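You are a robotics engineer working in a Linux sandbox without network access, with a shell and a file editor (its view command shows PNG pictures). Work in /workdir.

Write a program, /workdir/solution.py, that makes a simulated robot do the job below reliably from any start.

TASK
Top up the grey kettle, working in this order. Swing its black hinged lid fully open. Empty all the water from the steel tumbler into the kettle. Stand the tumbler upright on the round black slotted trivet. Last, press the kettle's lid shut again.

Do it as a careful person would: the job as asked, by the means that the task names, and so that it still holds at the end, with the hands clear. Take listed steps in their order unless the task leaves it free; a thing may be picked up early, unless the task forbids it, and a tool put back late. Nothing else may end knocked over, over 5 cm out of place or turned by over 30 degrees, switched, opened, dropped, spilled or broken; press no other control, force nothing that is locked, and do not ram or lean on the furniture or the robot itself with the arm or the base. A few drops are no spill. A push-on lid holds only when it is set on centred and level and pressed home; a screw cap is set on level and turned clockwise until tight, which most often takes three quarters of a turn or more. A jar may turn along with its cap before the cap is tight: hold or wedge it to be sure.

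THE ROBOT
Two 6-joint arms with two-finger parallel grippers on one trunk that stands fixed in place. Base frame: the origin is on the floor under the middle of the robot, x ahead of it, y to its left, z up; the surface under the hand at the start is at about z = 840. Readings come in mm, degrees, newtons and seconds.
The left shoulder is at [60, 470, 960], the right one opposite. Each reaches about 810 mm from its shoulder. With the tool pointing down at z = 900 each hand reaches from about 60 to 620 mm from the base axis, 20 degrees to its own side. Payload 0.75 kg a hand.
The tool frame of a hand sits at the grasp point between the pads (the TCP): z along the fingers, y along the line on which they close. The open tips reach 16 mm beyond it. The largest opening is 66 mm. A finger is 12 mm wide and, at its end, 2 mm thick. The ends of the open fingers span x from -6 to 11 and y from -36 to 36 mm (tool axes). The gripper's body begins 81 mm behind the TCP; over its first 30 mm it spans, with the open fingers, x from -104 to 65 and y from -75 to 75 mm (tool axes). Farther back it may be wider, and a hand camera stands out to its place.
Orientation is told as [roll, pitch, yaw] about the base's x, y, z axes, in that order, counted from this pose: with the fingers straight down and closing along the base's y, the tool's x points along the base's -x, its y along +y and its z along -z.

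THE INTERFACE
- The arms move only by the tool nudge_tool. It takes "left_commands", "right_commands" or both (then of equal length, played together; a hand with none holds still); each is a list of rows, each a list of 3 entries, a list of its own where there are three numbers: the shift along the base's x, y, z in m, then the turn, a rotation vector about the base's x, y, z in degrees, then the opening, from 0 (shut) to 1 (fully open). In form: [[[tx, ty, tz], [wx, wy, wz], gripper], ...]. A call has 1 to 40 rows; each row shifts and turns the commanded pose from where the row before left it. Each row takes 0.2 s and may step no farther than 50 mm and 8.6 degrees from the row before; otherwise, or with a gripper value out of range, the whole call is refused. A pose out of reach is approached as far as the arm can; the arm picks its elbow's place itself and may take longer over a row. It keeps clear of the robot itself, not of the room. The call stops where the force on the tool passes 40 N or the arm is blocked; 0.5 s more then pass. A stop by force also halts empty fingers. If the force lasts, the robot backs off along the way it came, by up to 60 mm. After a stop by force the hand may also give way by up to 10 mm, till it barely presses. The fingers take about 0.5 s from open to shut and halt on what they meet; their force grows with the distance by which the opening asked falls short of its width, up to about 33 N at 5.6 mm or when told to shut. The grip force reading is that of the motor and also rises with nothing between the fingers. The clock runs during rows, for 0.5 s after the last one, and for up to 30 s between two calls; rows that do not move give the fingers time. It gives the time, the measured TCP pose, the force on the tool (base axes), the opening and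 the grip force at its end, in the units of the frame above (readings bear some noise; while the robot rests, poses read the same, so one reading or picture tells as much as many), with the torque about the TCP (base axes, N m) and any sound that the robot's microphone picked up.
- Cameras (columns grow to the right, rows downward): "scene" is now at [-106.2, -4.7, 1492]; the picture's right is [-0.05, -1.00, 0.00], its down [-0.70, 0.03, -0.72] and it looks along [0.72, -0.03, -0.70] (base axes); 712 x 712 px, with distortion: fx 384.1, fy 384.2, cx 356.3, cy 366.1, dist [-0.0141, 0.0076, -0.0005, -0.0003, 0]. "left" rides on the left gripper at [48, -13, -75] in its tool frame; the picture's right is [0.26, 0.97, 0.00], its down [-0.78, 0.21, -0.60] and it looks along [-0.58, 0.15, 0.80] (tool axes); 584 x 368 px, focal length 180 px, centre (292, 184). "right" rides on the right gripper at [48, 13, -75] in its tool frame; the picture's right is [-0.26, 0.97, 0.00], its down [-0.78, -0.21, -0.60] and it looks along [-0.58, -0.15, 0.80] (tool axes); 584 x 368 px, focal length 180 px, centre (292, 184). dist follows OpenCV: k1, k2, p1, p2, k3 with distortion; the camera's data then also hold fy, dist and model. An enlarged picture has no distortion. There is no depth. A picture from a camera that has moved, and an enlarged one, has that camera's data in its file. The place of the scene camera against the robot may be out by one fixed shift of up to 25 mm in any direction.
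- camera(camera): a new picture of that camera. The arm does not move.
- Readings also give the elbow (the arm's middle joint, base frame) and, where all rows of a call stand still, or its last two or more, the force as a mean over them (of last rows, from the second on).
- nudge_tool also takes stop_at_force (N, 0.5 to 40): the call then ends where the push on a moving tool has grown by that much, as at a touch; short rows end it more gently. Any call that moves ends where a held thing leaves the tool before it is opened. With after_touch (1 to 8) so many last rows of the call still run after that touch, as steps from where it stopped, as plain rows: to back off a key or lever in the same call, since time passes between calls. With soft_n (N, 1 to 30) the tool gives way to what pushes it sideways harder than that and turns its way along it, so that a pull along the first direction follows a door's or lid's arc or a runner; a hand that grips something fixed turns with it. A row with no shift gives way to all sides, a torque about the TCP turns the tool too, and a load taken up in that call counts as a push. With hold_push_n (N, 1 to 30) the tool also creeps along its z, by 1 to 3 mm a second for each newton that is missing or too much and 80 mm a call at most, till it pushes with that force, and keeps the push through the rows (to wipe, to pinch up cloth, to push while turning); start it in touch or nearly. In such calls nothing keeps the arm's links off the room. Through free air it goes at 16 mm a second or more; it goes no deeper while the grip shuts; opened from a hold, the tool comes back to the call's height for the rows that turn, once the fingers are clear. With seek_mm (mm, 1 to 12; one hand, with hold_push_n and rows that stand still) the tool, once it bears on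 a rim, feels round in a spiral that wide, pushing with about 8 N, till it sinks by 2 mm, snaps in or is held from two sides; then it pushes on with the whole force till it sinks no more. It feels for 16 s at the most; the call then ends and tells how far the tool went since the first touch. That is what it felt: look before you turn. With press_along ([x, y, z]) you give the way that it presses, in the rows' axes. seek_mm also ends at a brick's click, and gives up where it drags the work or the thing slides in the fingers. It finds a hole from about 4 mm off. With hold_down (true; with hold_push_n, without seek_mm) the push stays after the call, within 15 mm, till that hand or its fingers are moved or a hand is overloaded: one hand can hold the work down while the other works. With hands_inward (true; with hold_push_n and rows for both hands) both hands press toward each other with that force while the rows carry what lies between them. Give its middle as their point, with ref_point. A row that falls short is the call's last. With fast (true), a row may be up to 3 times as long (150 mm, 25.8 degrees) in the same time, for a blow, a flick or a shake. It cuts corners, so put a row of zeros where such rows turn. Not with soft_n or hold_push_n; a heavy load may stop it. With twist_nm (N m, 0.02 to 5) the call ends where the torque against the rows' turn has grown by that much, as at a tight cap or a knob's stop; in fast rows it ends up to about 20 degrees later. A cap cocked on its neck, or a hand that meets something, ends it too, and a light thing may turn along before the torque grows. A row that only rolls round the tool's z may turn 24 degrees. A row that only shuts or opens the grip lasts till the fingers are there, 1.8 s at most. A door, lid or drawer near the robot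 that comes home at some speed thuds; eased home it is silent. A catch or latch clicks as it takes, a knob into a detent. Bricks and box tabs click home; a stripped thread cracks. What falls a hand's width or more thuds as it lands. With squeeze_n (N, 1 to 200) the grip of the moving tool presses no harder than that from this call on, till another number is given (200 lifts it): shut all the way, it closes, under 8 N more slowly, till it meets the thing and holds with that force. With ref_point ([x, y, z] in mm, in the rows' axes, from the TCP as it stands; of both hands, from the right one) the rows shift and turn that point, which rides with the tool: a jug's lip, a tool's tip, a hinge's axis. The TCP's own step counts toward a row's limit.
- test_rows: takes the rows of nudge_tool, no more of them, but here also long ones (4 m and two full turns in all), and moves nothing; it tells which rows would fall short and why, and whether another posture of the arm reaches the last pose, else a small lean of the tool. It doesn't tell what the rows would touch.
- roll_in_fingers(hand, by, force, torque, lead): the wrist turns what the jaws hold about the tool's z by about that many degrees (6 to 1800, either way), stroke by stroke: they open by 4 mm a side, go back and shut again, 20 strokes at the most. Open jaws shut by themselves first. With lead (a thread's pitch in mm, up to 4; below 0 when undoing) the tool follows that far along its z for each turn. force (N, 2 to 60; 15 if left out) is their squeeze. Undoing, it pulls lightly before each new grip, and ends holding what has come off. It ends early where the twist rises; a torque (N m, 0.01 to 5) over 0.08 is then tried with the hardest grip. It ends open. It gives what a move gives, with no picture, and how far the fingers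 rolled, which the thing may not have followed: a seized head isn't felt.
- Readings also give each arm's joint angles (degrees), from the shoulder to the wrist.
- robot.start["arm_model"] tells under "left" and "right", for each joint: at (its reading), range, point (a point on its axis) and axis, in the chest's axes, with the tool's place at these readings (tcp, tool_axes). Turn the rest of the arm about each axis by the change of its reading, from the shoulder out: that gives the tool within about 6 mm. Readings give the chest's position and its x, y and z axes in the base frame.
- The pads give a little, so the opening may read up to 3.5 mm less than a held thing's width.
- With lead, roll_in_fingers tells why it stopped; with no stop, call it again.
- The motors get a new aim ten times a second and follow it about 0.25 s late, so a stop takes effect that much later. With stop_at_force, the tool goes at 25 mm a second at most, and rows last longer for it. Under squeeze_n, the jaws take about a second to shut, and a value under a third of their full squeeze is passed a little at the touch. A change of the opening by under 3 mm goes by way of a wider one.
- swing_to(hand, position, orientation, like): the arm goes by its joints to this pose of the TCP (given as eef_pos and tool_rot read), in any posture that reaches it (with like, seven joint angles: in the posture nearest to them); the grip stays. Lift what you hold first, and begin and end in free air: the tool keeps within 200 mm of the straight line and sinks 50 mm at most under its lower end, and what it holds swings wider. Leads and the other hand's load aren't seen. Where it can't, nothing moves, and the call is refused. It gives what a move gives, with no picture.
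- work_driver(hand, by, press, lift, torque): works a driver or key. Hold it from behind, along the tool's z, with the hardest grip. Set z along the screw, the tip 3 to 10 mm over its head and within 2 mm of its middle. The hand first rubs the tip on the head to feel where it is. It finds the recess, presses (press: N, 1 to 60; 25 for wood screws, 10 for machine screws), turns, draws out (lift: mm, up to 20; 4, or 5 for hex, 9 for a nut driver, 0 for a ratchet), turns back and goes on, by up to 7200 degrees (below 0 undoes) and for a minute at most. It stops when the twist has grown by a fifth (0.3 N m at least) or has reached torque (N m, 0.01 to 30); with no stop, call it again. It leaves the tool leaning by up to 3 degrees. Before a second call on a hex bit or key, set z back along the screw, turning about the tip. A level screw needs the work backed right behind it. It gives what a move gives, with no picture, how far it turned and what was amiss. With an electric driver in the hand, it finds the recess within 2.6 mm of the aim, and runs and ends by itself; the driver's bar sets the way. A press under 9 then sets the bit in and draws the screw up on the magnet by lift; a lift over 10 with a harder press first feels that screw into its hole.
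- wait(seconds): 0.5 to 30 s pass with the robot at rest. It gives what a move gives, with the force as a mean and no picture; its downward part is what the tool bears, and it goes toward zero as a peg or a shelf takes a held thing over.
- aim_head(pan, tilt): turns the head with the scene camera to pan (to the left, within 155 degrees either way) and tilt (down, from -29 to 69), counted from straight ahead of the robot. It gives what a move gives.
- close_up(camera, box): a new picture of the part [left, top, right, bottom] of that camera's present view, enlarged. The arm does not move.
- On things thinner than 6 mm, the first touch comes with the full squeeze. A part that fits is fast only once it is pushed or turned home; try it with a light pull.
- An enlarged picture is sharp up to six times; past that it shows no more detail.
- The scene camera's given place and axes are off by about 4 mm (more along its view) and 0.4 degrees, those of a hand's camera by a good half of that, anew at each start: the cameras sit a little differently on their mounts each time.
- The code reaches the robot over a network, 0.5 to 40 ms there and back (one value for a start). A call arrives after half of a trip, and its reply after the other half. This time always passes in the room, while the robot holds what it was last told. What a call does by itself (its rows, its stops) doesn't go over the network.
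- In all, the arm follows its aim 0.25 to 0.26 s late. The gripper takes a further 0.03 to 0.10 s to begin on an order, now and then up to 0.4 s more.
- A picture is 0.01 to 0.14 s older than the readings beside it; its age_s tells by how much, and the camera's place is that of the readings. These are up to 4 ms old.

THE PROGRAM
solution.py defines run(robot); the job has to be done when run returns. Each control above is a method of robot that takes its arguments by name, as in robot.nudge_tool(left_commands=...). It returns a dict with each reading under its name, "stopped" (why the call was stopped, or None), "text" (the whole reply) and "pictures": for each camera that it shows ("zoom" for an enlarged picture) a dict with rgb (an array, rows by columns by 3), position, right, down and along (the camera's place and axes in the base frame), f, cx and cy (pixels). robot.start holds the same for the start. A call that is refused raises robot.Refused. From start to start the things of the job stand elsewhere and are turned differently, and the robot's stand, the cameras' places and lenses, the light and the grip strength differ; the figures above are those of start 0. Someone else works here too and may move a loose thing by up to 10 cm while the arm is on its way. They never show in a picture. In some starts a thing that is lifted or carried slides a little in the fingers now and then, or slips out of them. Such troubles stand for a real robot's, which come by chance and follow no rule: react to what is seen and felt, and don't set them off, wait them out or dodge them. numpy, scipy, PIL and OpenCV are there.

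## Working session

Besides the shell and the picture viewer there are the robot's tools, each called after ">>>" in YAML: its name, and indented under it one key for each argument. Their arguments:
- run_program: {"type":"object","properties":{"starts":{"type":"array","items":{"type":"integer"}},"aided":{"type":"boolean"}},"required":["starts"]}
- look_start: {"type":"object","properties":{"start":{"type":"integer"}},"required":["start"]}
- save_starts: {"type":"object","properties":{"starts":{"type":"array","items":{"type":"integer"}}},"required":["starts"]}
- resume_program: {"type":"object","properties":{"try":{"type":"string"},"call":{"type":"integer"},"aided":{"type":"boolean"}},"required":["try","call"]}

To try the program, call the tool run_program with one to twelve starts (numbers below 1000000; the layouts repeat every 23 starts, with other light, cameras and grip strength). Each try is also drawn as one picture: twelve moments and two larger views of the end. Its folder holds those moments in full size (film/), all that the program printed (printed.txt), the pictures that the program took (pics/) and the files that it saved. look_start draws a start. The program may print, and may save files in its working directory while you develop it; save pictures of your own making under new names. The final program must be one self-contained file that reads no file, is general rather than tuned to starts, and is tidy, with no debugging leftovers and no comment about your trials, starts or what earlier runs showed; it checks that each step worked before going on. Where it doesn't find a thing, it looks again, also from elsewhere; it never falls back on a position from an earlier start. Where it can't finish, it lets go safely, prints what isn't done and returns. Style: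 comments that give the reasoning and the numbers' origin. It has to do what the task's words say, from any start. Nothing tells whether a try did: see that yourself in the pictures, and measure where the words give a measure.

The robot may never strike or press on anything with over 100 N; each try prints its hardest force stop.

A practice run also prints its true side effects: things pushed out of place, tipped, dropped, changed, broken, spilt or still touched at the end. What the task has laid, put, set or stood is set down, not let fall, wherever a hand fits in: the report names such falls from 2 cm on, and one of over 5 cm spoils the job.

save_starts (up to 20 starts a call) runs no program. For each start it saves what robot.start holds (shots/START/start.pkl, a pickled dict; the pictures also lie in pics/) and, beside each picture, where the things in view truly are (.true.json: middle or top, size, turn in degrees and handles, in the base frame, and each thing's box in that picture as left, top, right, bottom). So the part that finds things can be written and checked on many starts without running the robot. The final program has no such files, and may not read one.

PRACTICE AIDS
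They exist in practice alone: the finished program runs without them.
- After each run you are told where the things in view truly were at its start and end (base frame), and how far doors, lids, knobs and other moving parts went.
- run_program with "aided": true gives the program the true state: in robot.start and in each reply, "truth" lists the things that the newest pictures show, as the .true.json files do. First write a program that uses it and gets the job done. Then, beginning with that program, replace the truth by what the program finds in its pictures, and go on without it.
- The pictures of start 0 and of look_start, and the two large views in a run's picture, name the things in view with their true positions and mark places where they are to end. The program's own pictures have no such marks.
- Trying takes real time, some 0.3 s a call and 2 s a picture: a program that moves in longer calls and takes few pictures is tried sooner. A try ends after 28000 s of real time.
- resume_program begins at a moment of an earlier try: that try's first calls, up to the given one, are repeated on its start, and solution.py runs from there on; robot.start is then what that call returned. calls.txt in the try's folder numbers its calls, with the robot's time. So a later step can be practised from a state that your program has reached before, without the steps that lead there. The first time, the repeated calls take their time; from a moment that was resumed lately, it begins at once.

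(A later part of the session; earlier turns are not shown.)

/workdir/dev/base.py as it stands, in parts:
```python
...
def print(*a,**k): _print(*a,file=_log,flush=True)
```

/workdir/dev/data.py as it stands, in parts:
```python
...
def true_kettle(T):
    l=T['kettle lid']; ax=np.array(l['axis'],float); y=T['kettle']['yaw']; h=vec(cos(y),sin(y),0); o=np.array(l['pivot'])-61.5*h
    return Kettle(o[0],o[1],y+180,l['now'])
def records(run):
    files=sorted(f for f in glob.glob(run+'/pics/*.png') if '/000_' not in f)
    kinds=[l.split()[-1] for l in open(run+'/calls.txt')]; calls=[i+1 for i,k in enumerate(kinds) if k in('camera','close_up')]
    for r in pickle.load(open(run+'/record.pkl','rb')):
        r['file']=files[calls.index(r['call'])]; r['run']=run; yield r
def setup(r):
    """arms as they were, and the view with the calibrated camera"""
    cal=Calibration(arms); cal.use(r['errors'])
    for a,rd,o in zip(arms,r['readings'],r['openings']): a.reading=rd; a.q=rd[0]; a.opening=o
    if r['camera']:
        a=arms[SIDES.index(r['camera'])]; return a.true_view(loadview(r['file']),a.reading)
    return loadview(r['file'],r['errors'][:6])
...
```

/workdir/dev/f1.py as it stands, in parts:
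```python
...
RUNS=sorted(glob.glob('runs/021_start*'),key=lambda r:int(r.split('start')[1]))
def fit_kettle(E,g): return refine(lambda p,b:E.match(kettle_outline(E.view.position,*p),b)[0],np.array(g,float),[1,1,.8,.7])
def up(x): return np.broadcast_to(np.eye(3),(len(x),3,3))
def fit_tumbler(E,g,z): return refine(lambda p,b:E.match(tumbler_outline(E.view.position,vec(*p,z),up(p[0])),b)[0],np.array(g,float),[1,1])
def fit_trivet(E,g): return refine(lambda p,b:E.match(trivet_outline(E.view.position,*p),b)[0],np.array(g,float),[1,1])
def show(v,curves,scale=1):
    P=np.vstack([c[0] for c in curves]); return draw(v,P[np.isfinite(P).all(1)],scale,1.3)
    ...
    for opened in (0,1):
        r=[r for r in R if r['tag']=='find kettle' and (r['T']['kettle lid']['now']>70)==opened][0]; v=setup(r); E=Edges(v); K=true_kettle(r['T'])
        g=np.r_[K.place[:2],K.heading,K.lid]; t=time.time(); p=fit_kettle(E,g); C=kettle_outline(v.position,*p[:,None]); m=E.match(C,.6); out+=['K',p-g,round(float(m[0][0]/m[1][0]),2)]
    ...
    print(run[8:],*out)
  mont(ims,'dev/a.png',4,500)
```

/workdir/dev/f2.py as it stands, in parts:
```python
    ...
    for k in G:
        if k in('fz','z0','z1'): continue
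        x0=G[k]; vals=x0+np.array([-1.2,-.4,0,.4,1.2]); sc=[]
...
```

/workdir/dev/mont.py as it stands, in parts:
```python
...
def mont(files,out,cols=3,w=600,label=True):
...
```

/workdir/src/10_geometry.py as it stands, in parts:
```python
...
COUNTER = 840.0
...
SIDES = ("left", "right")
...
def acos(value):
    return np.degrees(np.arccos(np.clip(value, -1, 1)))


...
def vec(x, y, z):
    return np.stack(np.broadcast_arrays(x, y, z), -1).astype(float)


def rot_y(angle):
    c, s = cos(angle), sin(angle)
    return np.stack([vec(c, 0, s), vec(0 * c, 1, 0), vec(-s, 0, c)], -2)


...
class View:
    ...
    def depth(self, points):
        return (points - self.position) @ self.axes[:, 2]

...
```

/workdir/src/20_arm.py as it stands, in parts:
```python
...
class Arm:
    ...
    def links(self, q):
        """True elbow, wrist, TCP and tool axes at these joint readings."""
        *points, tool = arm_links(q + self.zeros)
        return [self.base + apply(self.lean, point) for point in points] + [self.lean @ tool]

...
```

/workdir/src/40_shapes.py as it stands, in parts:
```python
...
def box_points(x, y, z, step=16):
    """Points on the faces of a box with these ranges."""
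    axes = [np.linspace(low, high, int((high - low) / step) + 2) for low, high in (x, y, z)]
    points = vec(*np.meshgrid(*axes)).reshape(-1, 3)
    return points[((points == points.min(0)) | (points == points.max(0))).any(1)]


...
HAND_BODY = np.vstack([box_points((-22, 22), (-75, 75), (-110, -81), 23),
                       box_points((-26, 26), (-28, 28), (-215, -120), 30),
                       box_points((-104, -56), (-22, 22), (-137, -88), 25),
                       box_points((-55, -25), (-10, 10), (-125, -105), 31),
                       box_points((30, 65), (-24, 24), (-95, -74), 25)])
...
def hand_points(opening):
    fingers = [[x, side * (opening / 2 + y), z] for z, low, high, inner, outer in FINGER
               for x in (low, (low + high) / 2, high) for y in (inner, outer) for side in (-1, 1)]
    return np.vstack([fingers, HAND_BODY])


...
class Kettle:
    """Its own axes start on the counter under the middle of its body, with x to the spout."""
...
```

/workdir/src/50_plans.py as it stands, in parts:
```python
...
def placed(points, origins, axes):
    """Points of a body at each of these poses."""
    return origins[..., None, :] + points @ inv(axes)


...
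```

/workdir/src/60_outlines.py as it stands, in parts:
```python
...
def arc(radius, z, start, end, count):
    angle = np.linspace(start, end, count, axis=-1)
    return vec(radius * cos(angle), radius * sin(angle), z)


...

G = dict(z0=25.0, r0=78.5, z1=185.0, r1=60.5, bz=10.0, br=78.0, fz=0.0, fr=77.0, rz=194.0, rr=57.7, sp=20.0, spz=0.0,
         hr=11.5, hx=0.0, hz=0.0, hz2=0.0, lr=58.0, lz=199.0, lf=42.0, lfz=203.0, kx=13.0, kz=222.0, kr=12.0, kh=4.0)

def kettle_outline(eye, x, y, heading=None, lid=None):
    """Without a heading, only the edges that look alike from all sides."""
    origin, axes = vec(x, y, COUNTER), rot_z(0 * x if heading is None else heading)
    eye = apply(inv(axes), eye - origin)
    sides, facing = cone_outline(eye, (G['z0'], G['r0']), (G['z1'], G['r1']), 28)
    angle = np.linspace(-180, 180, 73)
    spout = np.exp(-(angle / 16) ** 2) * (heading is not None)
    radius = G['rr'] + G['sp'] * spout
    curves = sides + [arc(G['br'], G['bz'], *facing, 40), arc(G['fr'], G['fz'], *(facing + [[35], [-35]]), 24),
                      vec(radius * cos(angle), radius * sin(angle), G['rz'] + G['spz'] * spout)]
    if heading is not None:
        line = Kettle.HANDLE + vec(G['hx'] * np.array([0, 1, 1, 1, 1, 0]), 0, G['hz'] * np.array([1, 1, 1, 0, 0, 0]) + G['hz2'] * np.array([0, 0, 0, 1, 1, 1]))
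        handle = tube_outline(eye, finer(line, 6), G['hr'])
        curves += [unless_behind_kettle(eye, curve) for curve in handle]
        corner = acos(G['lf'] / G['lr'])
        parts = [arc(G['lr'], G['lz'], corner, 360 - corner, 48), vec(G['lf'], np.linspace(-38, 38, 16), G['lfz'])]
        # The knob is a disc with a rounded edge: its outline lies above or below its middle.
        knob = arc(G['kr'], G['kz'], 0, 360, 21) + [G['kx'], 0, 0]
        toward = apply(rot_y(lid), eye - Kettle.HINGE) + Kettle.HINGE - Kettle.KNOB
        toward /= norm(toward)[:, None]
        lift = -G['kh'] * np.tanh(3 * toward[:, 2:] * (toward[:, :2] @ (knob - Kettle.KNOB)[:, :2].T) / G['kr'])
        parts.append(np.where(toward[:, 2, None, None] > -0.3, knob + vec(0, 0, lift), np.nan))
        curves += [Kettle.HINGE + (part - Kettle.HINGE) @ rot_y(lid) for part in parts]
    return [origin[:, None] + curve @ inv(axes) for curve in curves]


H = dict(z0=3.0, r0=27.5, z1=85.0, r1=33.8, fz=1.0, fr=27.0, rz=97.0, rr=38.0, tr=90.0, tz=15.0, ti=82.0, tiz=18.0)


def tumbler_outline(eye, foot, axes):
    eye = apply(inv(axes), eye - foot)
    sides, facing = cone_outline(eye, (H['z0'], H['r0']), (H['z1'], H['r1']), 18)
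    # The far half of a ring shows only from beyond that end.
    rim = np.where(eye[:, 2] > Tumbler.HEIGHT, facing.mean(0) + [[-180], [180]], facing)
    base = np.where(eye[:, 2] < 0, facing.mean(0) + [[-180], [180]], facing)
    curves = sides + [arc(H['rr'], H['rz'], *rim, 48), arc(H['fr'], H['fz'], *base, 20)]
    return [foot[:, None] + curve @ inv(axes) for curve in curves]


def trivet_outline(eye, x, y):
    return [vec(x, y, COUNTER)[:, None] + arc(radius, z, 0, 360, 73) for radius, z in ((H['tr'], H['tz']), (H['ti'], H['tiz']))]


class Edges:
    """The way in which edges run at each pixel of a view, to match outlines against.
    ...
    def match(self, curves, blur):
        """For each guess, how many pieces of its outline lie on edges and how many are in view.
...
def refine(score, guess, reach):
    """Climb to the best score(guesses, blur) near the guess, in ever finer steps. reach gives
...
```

```bash
cd /workdir; python3 - <<'EOF'
import re
p='src/60_outlines.py'; s=open(p).read()
a=s.index('G = dict('); b=s.index('def kettle_outline')
s=s[:a]+"G = dict(z0=25.0, r0=78.9, z1=185.0, r1=60.9, bz=12.8, br=78.4, fz=0.0, fr=79.8, rz=196.0, rr=58.9, sp=17.6, spz=-2.0, hr=11.1, hx=-2.4, hz=2.0, hz2=-4.0, lr=59.2, lz=198.2, lf=42.0, lfz=198.0, kx=13.4, kz=222.8, kr=10.0, kh=2.4)\n\n\n"+s[b:]
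open(p,'w').write(s)
EOF
cat > dev/f3.py <<'EOF'
exec(open('/workdir/dev/f1.py').read().split("if __name__=='__main__':\n  ims")[0])
RUNS+=[f'runs/017_start{s}' for s in (0,1,2,3,5,6,7,10,13,14)]
items=[]
def light(v,X):
    E=Edges(v); b=E.blurred(round(.8*v.focal/v.depth(X),1)); E2=Edges(v); E2.blurred=lambda _:b; E2.field=None; return E,E2
for run in RUNS:
    R=[r for r in records(run) if r['errors'].any() and not r['camera']]
    for which in (0,-1):
        r=[r for r in R if r['tag']=='find tumbler'][which]; v=setup(r); c=r['T']['steel tumbler']['centre']; z=COUNTER if c[2]<897 else 858.; E,E2=light(v,np.array(c))
        items.append(['T',E2,np.array(c[:2]),fit_tumbler(E,c[:2],z),z,run])
    g=np.array(r['T']['trivet']['top'][:2]); items.append(['V',E2,g,fit_trivet(E,g+items[-1][3]-items[-1][2]),0,run])
def out(k,E,p,z): return tumbler_outline(E.view.position,vec(*p,z),up(p[0])) if k=='T' else trivet_outline(E.view.position,*p)
def total(): return sum(E.match(out(k,E,p[:,None],z),.6)[0][0] for k,E,g,p,z,_ in items)
for it in range(5):
    for k in H:
        if k in('z0','z1','rz','tiz'): continue
        x0=H[k]; vals=x0+np.array([-1.2,-.4,0,.4,1.2]); sc=[]
        for x in vals: H[k]=x; sc.append(total())
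        H[k]=round(float(vals[np.argmax(sc)]),1)
    for i in items:
        k,E,g,p,z,_=i; i[3]=refine(lambda q,b:E.match(out(k,E,q,z),b)[0],p,[.4,.4])
    print(round(total()/len(items),1),H,flush=True)
for a,b,c in zip(items[::3],items[1::3],items[2::3]): print(a[5][5:],a[2],a[3]-a[2],b[2],b[3]-b[2],c[3]-c[2])
EOF
time python3 dev/f3.py
```

```text
53.4 {'z0': 3.0, 'r0': 26.3, 'z1': 85.0, 'r1': 33.4, 'fz': 2.2, 'fr': 25.8, 'rz': 97.0, 'rr': 38.0, 'tr': 89.6, 'tz': 16.2, 'ti': 82.4, 'tiz': 18.0}
54.2 {'z0': 3.0, 'r0': 26.3, 'z1': 85.0, 'r1': 33.4, 'fz': 2.6, 'fr': 25.8, 'rz': 97.0, 'rr': 38.0, 'tr': 89.2, 'tz': 16.6, 'ti': 82.0, 'tiz': 18.0}
54.3 {'z0': 3.0, 'r0': 26.3, 'z1': 85.0, 'r1': 33.4, 'fz': 2.6, 'fr': 25.8, 'rz': 97.0, 'rr': 38.0, 'tr': 89.2, 'tz': 17.0, 'ti': 82.0, 'tiz': 18.0}
54.3 {'z0': 3.0, 'r0': 26.3, 'z1': 85.0, 'r1': 33.4, 'fz': 2.6, 'fr': 25.8, 'rz': 97.0, 'rr': 38.0, 'tr': 89.2, 'tz': 17.0, 'ti': 82.0, 'tiz': 18.0}
54.3 {'z0': 3.0, 'r0': 26.3, 'z1': 85.0, 'r1': 33.4, 'fz': 2.6, 'fr': 25.8, 'rz': 97.0, 'rr': 38.0, 'tr': 89.2, 'tz': 17.0, 'ti': 82.0, 'tiz': 18.0}
021_start4 [ 348. -244.] [-2.7 -2.6] [ 528. -176.] [-2.9 -4.4] [-1.1 -5. ]
021_start9 [ 280. -105.] [-9.2  4.7] [ 462. -184.] [-8.9  6.7] [-7.7  6.4]
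021_start11 [268. 110.] [1.7 2.2] [ 452. -134.] [5.7 4.9] [6.2 4.1]
021_start12 [323. 121.] [-2.   1.7] [ 433. -120.] [-1.8  2.3] [-0.6  2. ]
021_start15 [ 362. -110.] [-5.9  0.7] [ 403. -297.] [-6.2  1. ] [-4.8  0.3]
021_start16 [ 283. -161.] [3.4 1.1] [ 336. -360.] [4.  1.1] [5.  0.3]
021_start17 [ 282. -185.] [2.3 1.6] [ 455. -182.] [1.9 2. ] [3.8 1.8]
021_start18 [287. -67.] [ 4.1 -1.8] [ 462. -173.] [ 2.  -3.8] [ 3.4 -4.4]
021_start19 [ 265. -168.] [-5.4  1.5] [ 367. -325.] [-5.   2.1] [-3.6  1.7]
021_start20 [287. -81.] [-2.9  1.5] [ 425. -230.] [-1.3  2.3] [-0.4  2.2]
021_start21 [304. -95.] [1.9 2.2] [ 464. -278.] [1.5 2.9] [3.6 2.6]
021_start22 [334.   7.] [-2.6  0.3] [ 499. -201.] [-3.4 -0.1] [-2.5 -0.9]
017_start0 [264.  50.] [ 1.7 -1.3] [ 466. -235.] [ 0.4 -1.9] [ 1.7 -2. ]
017_start1 [ 316. -201.] [-5. -2.] [ 476. -168.] [-5.5 -2.5] [-4.4 -2.9]
017_start2 [ 385. -117.] [-0.7 -1.2] [ 392. -302.] [ 0.  -1.6] [ 0.6 -1.8]
017_start3 [339. -20.] [-4.1 -2.6] [ 409. -270.] [-5.2 -2.3] [-3.9 -3. ]
017_start5 [263. -25.] [0.7 0.8] [ 415. -226.] [2.4 2.5] [3.3 1.5]
017_start6 [265.  -1.] [ 0.4 -0.3] [ 359. -227.] [ 1.4 -0.3] [ 2.7 -0.3]
017_start7 [287. -97.] [1.2 4.2] [ 358. -275.] [2.9 5.6] [4.4 4.7]
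017_start10 [ 295. -199.] [0.8 2.5] [ 461. -213.] [0.4 3.7] [2.2 3.7]
017_start13 [436. 110.] [ 1.3 -2.5] [ 378. -129.] [ 0.1 -1.5] [ 1.9 -2. ]
017_start14 [347.  83.] [-3.5 -0.5] [ 355. -138.] [-2.6 -0.7] [-1.8 -0.6]
real	0m10.570s
user	0m10.154s
sys	0m0.583s
```

```bash
cd /workdir; python3 - <<'EOF'
p='src/60_outlines.py'; s=open(p).read()
a=s.index('H = dict('); b=s.index('def tumbler_outline')
s=s[:a]+"H = dict(z0=3.0, r0=26.3, z1=84.0, r1=33.4, fz=2.0, fr=25.8, rz=96.0, rr=38.0, tr=89.2, tz=17.0, ti=82.0, tiz=18.0)\n\n\n"+s[b:]
open(p,'w').write(s)
EOF
cat > dev/f4.py <<'EOF'
exec(open('/workdir/dev/f1.py').read().split("if __name__=='__main__':\n  ims")[0])
def parts(arm,own):
    el,w,tcp,tool=arm.links(arm.q); P=hand_points(arm.opening); n=len(P)-len(HAND_BODY); F=P[:n]
    out=[F[F[:,1]>0],F[F[:,1]<0]]
    if not own: out+=[HAND_BODY[HAND_BODY[:,0]>-30],HAND_BODY[(abs(HAND_BODY[:,1])<29)&(HAND_BODY[:,0]<-20)]]
    out=[placed(p*[1.1,1.05,1],tcp,tool) for p in out]
    cube=box_points((-40,40),(-40,40),(-40,40),100)
    if not own: out+=[np.vstack([w+cube,el+cube])]
    return out
ims=[]; D=[]
for run in RUNS:
    R=[r for r in records(run) if r['tag'].startswith('follow')]
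    for r in R:
        v=setup(r); kind=r['tag'].split()[1]
        if kind=='Trivet': continue
        if not r['camera']:
            E=Edges(v,[p for a in arms for p in parts(a,False)])
            if kind=='Kettle': K=true_kettle(r['T']); p=fit_kettle(E,np.r_[K.place[:2],K.heading,K.lid]); C=kettle_outline(v.position,*p[:,None])
            else: p=fit_tumbler(E,r['T']['steel tumbler']['centre'][:2],COUNTER); C=tumbler_outline(v.position,vec(*p,COUNTER)[None],up([0]))
            ms=E.match(C,.6); n=sum(c.shape[1]-1 for c in C); continue
        a=arms[SIDES.index(r['camera'])]; E=Edges(v,parts(a,True))
        if kind=='Kettle': f=lambda d:[c+d.T[:,None] for c in kettle_outline(v.position-d.T,*(p[:,None]+0*d[0]))]
        else: f=lambda d:tumbler_outline(v.position,vec(*p,COUNTER)+d.T,up(d[0]))
        d=refine(lambda d,b:E.match(f(d),b)[0],np.zeros(3),[1,1,1]); C=f(d[:,None]); m=E.match(C,.6)
        print(run[8:],kind,a.side,'lid %.0f'%r['T']['kettle lid']['now'],'open %.0f'%a.opening,'scene %.2f vis %.2f'%(ms[0][0]/ms[1][0],ms[1][0]/n),'hand %.2f vis %.2f'%(m[0][0]/max(m[1][0],1),m[1][0]/n),d); D.append((kind,d,m[0][0]))
        if len(ims)<12 and run[-2:] in('t9','20'): ims.append(show(v,C,1))
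for k in('Kettle','Tumbler'): X=np.array([d for kk,d,m in D if kk==k]); print(k,np.median(X,0),np.median(abs(X-np.median(X,0)),0)*1.5)
mont(ims,'dev/a.png',3,584)
EOF
time python3 dev/f4.py
```

```text
_start4 Kettle left lid -0 open 46 scene 0.63 vis 0.96 hand 0.55 vis 0.55 [-2.6  0.   1.2]
_start4 Tumbler right lid 82 open 66 scene 0.55 vis 0.88 hand 0.60 vis 1.00 [-2.2  0.4 -0.8]
_start4 Tumbler right lid 82 open 66 scene 0.54 vis 0.90 hand 0.75 vis 1.00 [ 0.8  0.4 -0.7]
_start4 Kettle right lid 82 open 54 scene 0.60 vis 0.95 hand 0.33 vis 0.35 [-1.3  2.4  0.3]
_start9 Kettle left lid -0 open 46 scene 0.66 vis 0.99 hand 0.55 vis 0.42 [-1.1 -3.7 -0.4]
_start9 Kettle left lid -0 open 46 scene 0.65 vis 0.98 hand 0.55 vis 0.42 [-1.1 -3.7 -0.7]
_start9 Kettle left lid -0 open 46 scene 0.65 vis 0.98 hand 0.53 vis 0.42 [-1.1 -3.7 -0.7]
_start9 Tumbler left lid 82 open 66 scene 0.56 vis 1.00 hand 0.60 vis 0.90 [-3.5 -4.7 -5.2]
_start9 Tumbler left lid 82 open 66 scene 0.57 vis 1.00 hand 0.84 vis 1.00 [ 0.9 -0.2 -4. ]
_start9 Kettle left lid 82 open 53 scene 0.76 vis 0.31 hand 0.49 vis 0.42 [ 1.7  3.2 -4. ]
_start9 Tumbler right lid 82 open 66 scene 0.57 vis 1.00 hand 0.57 vis 0.95 [ 2.2  2.2 -1.8]
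_start9 Tumbler right lid 82 open 66 scene 0.57 vis 1.00 hand 0.81 vis 1.00 [ 1.5  0.7 -0.8]
_start11 Kettle left lid -0 open 66 scene 0.65 vis 0.91 hand 0.50 vis 0.85 [-1.8 -2.7  0.7]
_start11 Tumbler left lid 82 open 66 scene 0.52 vis 1.00 hand 0.59 vis 1.00 [ 0.   1.1 -1.5]
_start11 Tumbler left lid 82 open 66 scene 0.51 vis 0.95 hand 0.71 vis 1.00 [-0.3 -0.7 -0.3]
_start11 Kettle left lid 82 open 53 scene 0.64 vis 0.71 hand 0.32 vis 0.40 [ 2.6 -3.6 -1.2]
_start11 Kettle left lid 82 open 42 scene 0.71 vis 0.84 hand 0.46 vis 0.89 [-3.8 -1.8 -1.8]
_start11 Kettle left lid -0 open 0 scene 0.65 vis 0.93 hand 0.55 vis 0.61 [-2.6 -2.6  1.4]
_start12 Kettle left lid -0 open 46 scene 0.63 vis 0.97 hand 0.63 vis 0.80 [-3.7 -3.  -1.4]
_start12 Tumbler left lid 82 open 66 scene 0.60 vis 0.97 hand 0.66 vis 1.00 [ 3.2 -0.7 -1.8]
_start12 Tumbler left lid 82 open 66 scene 0.58 vis 1.00 hand 0.78 vis 1.00 [ 2.2 -0.4 -0.8]
_start12 Kettle left lid 82 open 54 scene 0.70 vis 0.47 hand 0.57 vis 0.35 [-1.7 -0.7  0.2]
_start15 Kettle left lid -0 open 46 scene 0.64 vis 0.95 hand 0.47 vis 0.53 [-1.8 -3.5  2. ]
_start15 Tumbler right lid 82 open 66 scene 0.55 vis 0.93 hand 0.65 vis 1.00 [-0.3 -1.2 -1.9]
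_start15 Tumbler right lid 82 open 66 scene 0.56 vis 1.00 hand 0.81 vis 1.00 [ 1.5  0.4 -1.1]
_start15 Kettle right lid 82 open 54 scene 0.60 vis 0.94 hand 0.36 vis 0.35 [-1.   2.7 -0.4]
_start15 Kettle left lid 82 open 46 scene 0.57 vis 0.99 hand 0.54 vis 0.61 [-1.8 -0.5 -0.3]
_start15 Kettle left lid -0 open 0 scene 0.64 vis 0.99 hand 0.56 vis 0.29 [-3.3 -1.9  3.3]
_start16 Kettle left lid -0 open 46 scene 0.36 vis 0.07 hand 0.65 vis 0.67 [15.5 -3.   2.2]
_start16 Tumbler right lid 82 open 66 scene 0.50 vis 1.00 hand 0.66 vis 1.00 [ 3.7 -1.5 -0.8]
_start16 Tumbler right lid 82 open 66 scene 0.49 vis 1.00 hand 0.83 vis 1.00 [ 0.9  0.5 -0.3]
_start16 Kettle right lid 82 open 54 scene 0.54 vis 0.98 hand 0.40 vis 0.38 [1.3 2.7 0.4]
_start16 Kettle left lid 82 open 46 scene 0.53 vis 0.92 hand 0.49 vis 0.58 [-0.8 -1.5 -0.8]
_start16 Kettle left lid -0 open 0 scene 0.60 vis 1.00 hand 0.57 vis 0.28 [-2.7 -2.8  2.4]
_start17 Kettle left lid -0 open 46 scene 0.64 vis 0.89 hand 0.49 vis 0.53 [-4.5 -2.7  1.4]
_start17 Tumbler right lid 82 open 66 scene 0.55 vis 1.00 hand 0.51 vis 1.00 [ 1.1  1.7 -1.5]
_start17 Tumbler right lid 82 open 66 scene 0.57 vis 0.95 hand 0.73 vis 1.00 [ 1.1  0.7 -1.5]
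_start17 Kettle right lid 82 open 53 scene 0.58 vis 0.70 hand 0.43 vis 0.44 [-2.   0.3 -0.3]
_start17 Kettle left lid 82 open 46 scene 0.63 vis 0.84 hand 0.57 vis 0.47 [-0.1  0.9  1.9]
_start17 Kettle left lid -0 open 0 scene 0.63 vis 0.92 hand 0.47 vis 0.58 [-0.4 -0.8 -1.4]
_start18 Kettle left lid -0 open 46 scene 0.64 vis 0.95 hand 0.60 vis 0.66 [-3.  -1.5  3.4]
_start18 Tumbler left lid 82 open 66 scene 0.50 vis 1.00 hand 0.62 vis 1.00 [ 7.3  4.7 -1. ]
_start18 Tumbler left lid 82 open 66 scene 0.49 vis 1.00 hand 0.77 vis 1.00 [-1.1 -1.9  0.7]
_start18 Kettle left lid 82 open 54 scene 0.56 vis 1.00 hand 0.60 vis 0.17 [-4.8  1.6 -0.4]
_start18 Tumbler right lid 82 open 66 scene 0.49 vis 1.00 hand 0.60 vis 1.00 [ 2.5  2.5 -1.5]
_start18 Tumbler right lid 82 open 66 scene 0.50 vis 1.00 hand 0.78 vis 1.00 [1.2 0.8 0. ]
_start19 Kettle right lid -0 open 46 scene 0.66 vis 0.84 hand 0.74 vis 0.63 [-2.7  0.   2.3]
_start19 Tumbler right lid 82 open 66 scene 0.50 vis 0.97 hand 0.64 vis 1.00 [-1.4 -0.7 -1.2]
_start19 Tumbler right lid 82 open 66 scene 0.50 vis 1.00 hand 0.83 vis 1.00 [ 1.   0.3 -0.8]
_start19 Kettle right lid 82 open 54 scene 0.62 vis 0.32 hand 0.42 vis 0.43 [-5.2 -0.7  0.5]
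_start20 Kettle left lid -0 open 46 scene 0.61 vis 0.88 hand 0.56 vis 0.59 [-3.  -1.6  1.8]
_start20 Tumbler right lid 82 open 66 scene 0.55 vis 1.00 hand 0.57 vis 1.00 [ 9.6 10.9 -1.2]
_start20 Tumbler right lid 82 open 66 scene 0.53 vis 1.00 hand 0.78 vis 1.00 [ 1.1  0.  -0.7]
_start20 Kettle right lid 82 open 53 scene 0.60 vis 0.65 hand 0.42 vis 0.45 [-2.9 -1.   0.7]
_start20 Kettle left lid 82 open 46 scene 0.66 vis 0.80 hand 0.41 vis 0.49 [-1.9 -4.8 -1. ]
_start20 Kettle left lid -0 open 0 scene 0.61 vis 0.91 hand 0.54 vis 0.50 [-0.4 -0.4  0.3]
_start21 Kettle right lid -0 open 46 scene 0.66 vis 0.83 hand 0.43 vis 0.59 [-3.7 -1.4  0.7]
_start21 Tumbler right lid 82 open 66 scene 0.54 vis 1.00 hand 0.63 vis 1.00 [ 3.3  1.8 -1.8]
_start21 Tumbler right lid 82 open 66 scene 0.54 vis 1.00 hand 0.74 vis 1.00 [ 1.9  0.  -0.8]
_start21 Kettle right lid 82 open 55 scene 0.70 vis 0.30 hand 0.25 vis 0.47 [-3.6 -0.4  0.7]
_start21 Kettle right lid 82 open 46 scene 0.68 vis 0.83 hand 0.38 vis 0.52 [ 5.6  3.6 -3.4]
_start21 Kettle left lid -0 open 0 scene 0.66 vis 0.91 hand 0.43 vis 0.46 [-2.2 -1.5  1.8]
_start22 Kettle left lid -0 open 46 scene 0.62 vis 0.88 hand 0.65 vis 0.63 [-4.1 -2.3  2.5]
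_start22 Tumbler right lid 82 open 66 scene 0.51 vis 1.00 hand 0.50 vis 0.95 [-7.5  1.5 -1.2]
_start22 Tumbler right lid 82 open 66 scene 0.53 vis 1.00 hand 0.71 vis 1.00 [-0.3  0.5 -0.3]
_start22 Kettle right lid 82 open 55 scene 0.61 vis 0.64 hand 0.31 vis 0.47 [-1.8 -0.4  1.4]
Kettle [-1.9 -1.4  0.4] [1.7 2.  1.7]
Tumbler [ 1.1  0.4 -1.1] [1.9 1.4 0.7]
real	0m10.191s
user	0m10.014s
sys	0m0.248s
```

View /workdir/dev/a.png

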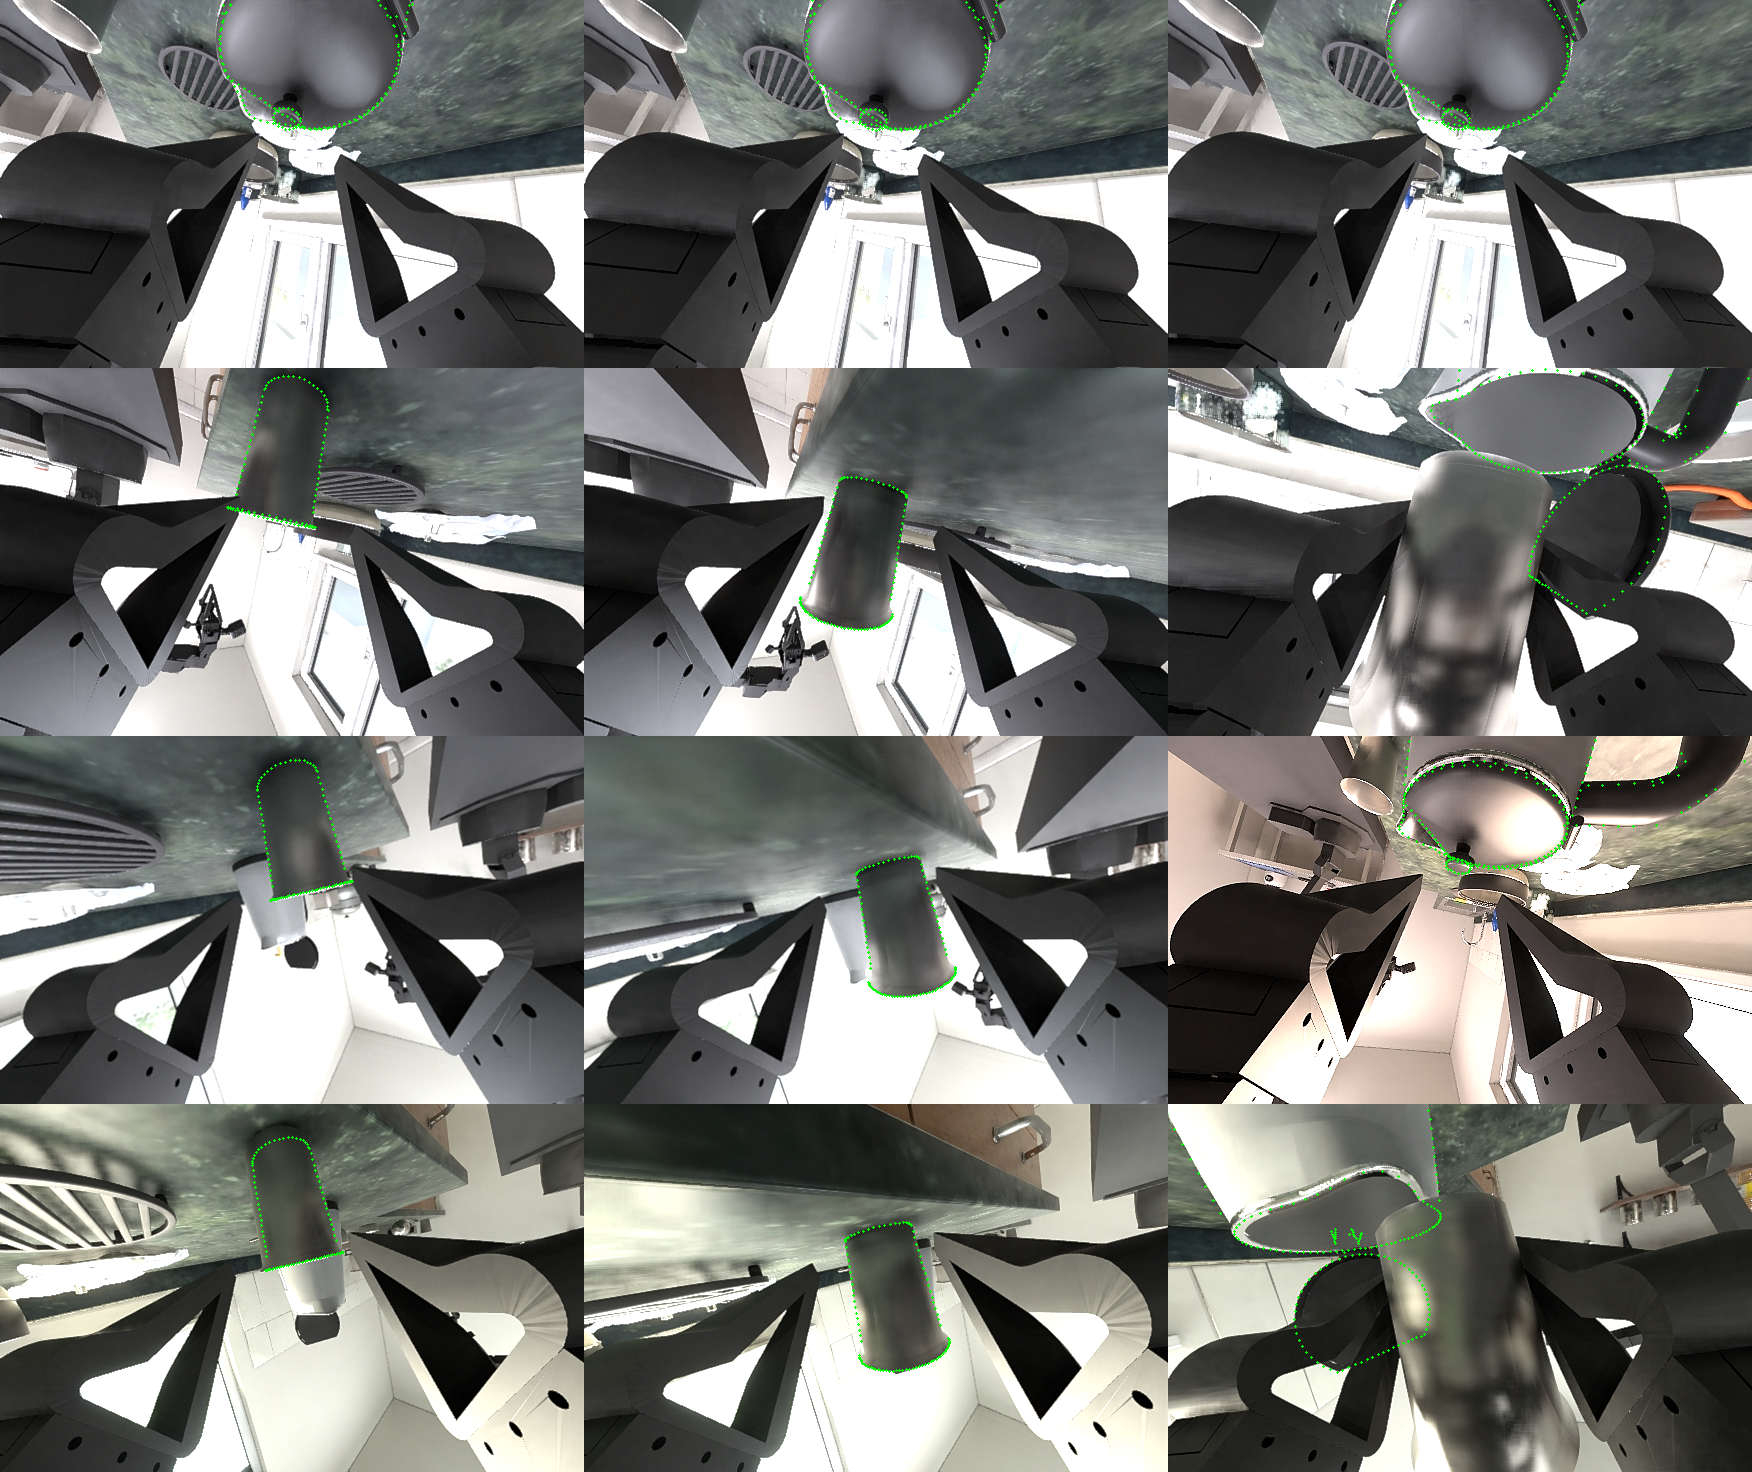

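```bash
cd /workdir; python3 - <<'EOF'
p='src/60_outlines.py'; s=open(p).read()
a=s.index('G = dict('); b=s.index('def kettle_outline')
s=s[:a]+"G = dict(z0=27.0, r0=78.9, z1=187.0, r1=60.9, bz=14.8, br=78.4, fz=2.0, fr=79.8, rz=198.0, rr=58.9, sp=17.6, spz=-2.0, hr=11.1, hx=-2.4, hz=4.0, hz2=-2.0, lr=59.2, lz=200.2, lf=42.0, lfz=200.0, kx=13.4, kz=224.8, kr=10.0, kh=2.4, ur=54.0, uz=191.0, uf=38.0, Hx=0.0, Hz=0.0)\n\n\n"+s[b:]
s=s.replace("""        curves += [Kettle.HINGE + (part - Kettle.HINGE) @ rot_y(lid) for part in parts]""","""        c2 = acos(G['uf'] / G['ur'])
        under = np.vstack([arc(G['ur'], G['uz'], c2, 360 - c2, 44), vec(G['uf'], np.linspace(-34, 34, 14), G['uz'])])
        parts.append(np.where(toward[:, 2, None, None] < 0, under, np.nan))
        hinge = Kettle.HINGE + [G['Hx'], 0, G['Hz']]
        curves += [hinge + (part - hinge) @ rot_y(lid) for part in parts]""")
s=s.replace("z1=84.0, r1=33.4, fz=2.0, fr=25.8, rz=96.0","z1=83.0, r1=33.4, fz=1.0, fr=25.8, rz=95.0")
open(p,'w').write(s)
EOF
sed -i "s/if k in('fz','z0','z1'): continue/if k in('rz','z0','z1'): continue/; s/for it in range(5)/for it in range(7)/" dev/f2.py; python3 dev/f2.py | tail -23
```

```text
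197.6 {'z0': 27.0, 'r0': 78.5, 'z1': 187.0, 'r1': 60.9, 'bz': 15.2, 'br': 78.4, 'fz': 2.4, 'fr': 79.8, 'rz': 198.0, 'rr': 58.5, 'sp': 17.2, 'spz': -2.8, 'hr': 11.1, 'hx': -2.4, 'hz': 2.8, 'hz2': -3.2, 'lr': 59.2, 'lz': 199.8, 'lf': 41.6, 'lfz': 198.8, 'kx': 13.0, 'kz': 224.4, 'kr': 10.4, 'kh': 2.0, 'ur': 52.8, 'uz': 192.2, 'uf': 37.6, 'Hx': 0.0, 'Hz': -0.4}
021_start4 [ 2.3 -4.4 -1.1  0. ] [ 1.6 -4.6 -0.9  0. ] 0.0 0.0
021_start9 [-10.1   7.2   0.4   0. ] [-9.8  6.6  0.5  0. ] -0.2799999999999999 -0.20999999999999375
021_start11 [3.6 6.4 0.8 0. ] [2.6 6.5 1.1 0. ] 0.21 0.4899999999999949
021_start12 [ 0.7  2.8 -0.1  0. ] [-0.3  2.1 -0.6  0. ] 0.0 0.0
021_start15 [-3.8  0.7 -0.5  0. ] [-3.3  0.2  0.3  0. ] -0.21 0.0
021_start16 [5.4 1.8 0.5 0. ] [ 3.9  1.4 -0.4  0. ] -0.21 1.259999999999991
021_start17 [ 3.7  2.  -0.3  0. ] [2.3 0.8 0.  0. ] -0.2799999999999999 -0.20999999999999375
021_start18 [ 8.2 -5.  -0.7  0. ] [ 8.8 -5.2 -0.6  0. ] 0.48999999999999994 -2.9399999999999977
021_start19 [-4.9  2.4 -0.   0. ] [-5.9  2.5  0.9  0. ] -0.7 -0.20999999999999375
021_start20 [-1.2  3.4  0.3  0. ] [-2.2  2.9 -0.   0. ] 0.0 0.0
021_start21 [3.5 2.8 0.  0. ] [2.3 2.7 0.9 0. ] -0.21 0.0
021_start22 [ 0.1 -0.5  0.3  0. ] [-0.1 -0.5 -0.5  0. ] -0.2799999999999999 0.0
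017_start0 [ 4.5 -2.5  0.2  0. ] [-2.7 -2.3 -4.1  0. ] 0.0 0.28000000000000114
017_start1 [-1.9 -2.2 -0.2  0. ] [-2.5 -2.7  0.5  0. ] 0.0 0.20999999999999375
017_start2 [ 0.8 -0.7  0.5  0. ] [ 0.1 -0.5 -0.5  0. ] 0.0 0.20999999999999375
017_start3 [-0.6 -3.6 -0.1  0. ] [-1.2 -3.1 -0.1  0. ] 0.2799999999999999 0.20999999999999375
017_start5 [ 2.6  2.7 -0.1  0. ] [ 1.1  2.1 -0.5  0. ] 0.0 -0.28000000000000114
017_start6 [ 3.   2.2 -0.3  0. ] [2.2 1.3 0.1 0. ] 0.0 0.20999999999999375
017_start7 [2.9 7.3 0.7 0. ] [2.3 7.  1.1 0. ] 0.21 -0.20999999999999375
017_start10 [-0.2  4.6  0.4  0. ] [-1.5  4.3 -0.2  0. ] -0.48999999999999994 -0.4199999999999875
017_start13 [ 4.8 -2.7 -0.2  0. ] [ 3.4 -3.  -0.7  0. ] -0.21 -0.20999999999999375
017_start14 [0.6 1.8 0.7 0. ] [-0.3  1.7  0.3  0. ] 0.9799999999999998 0.20999999999999375
```

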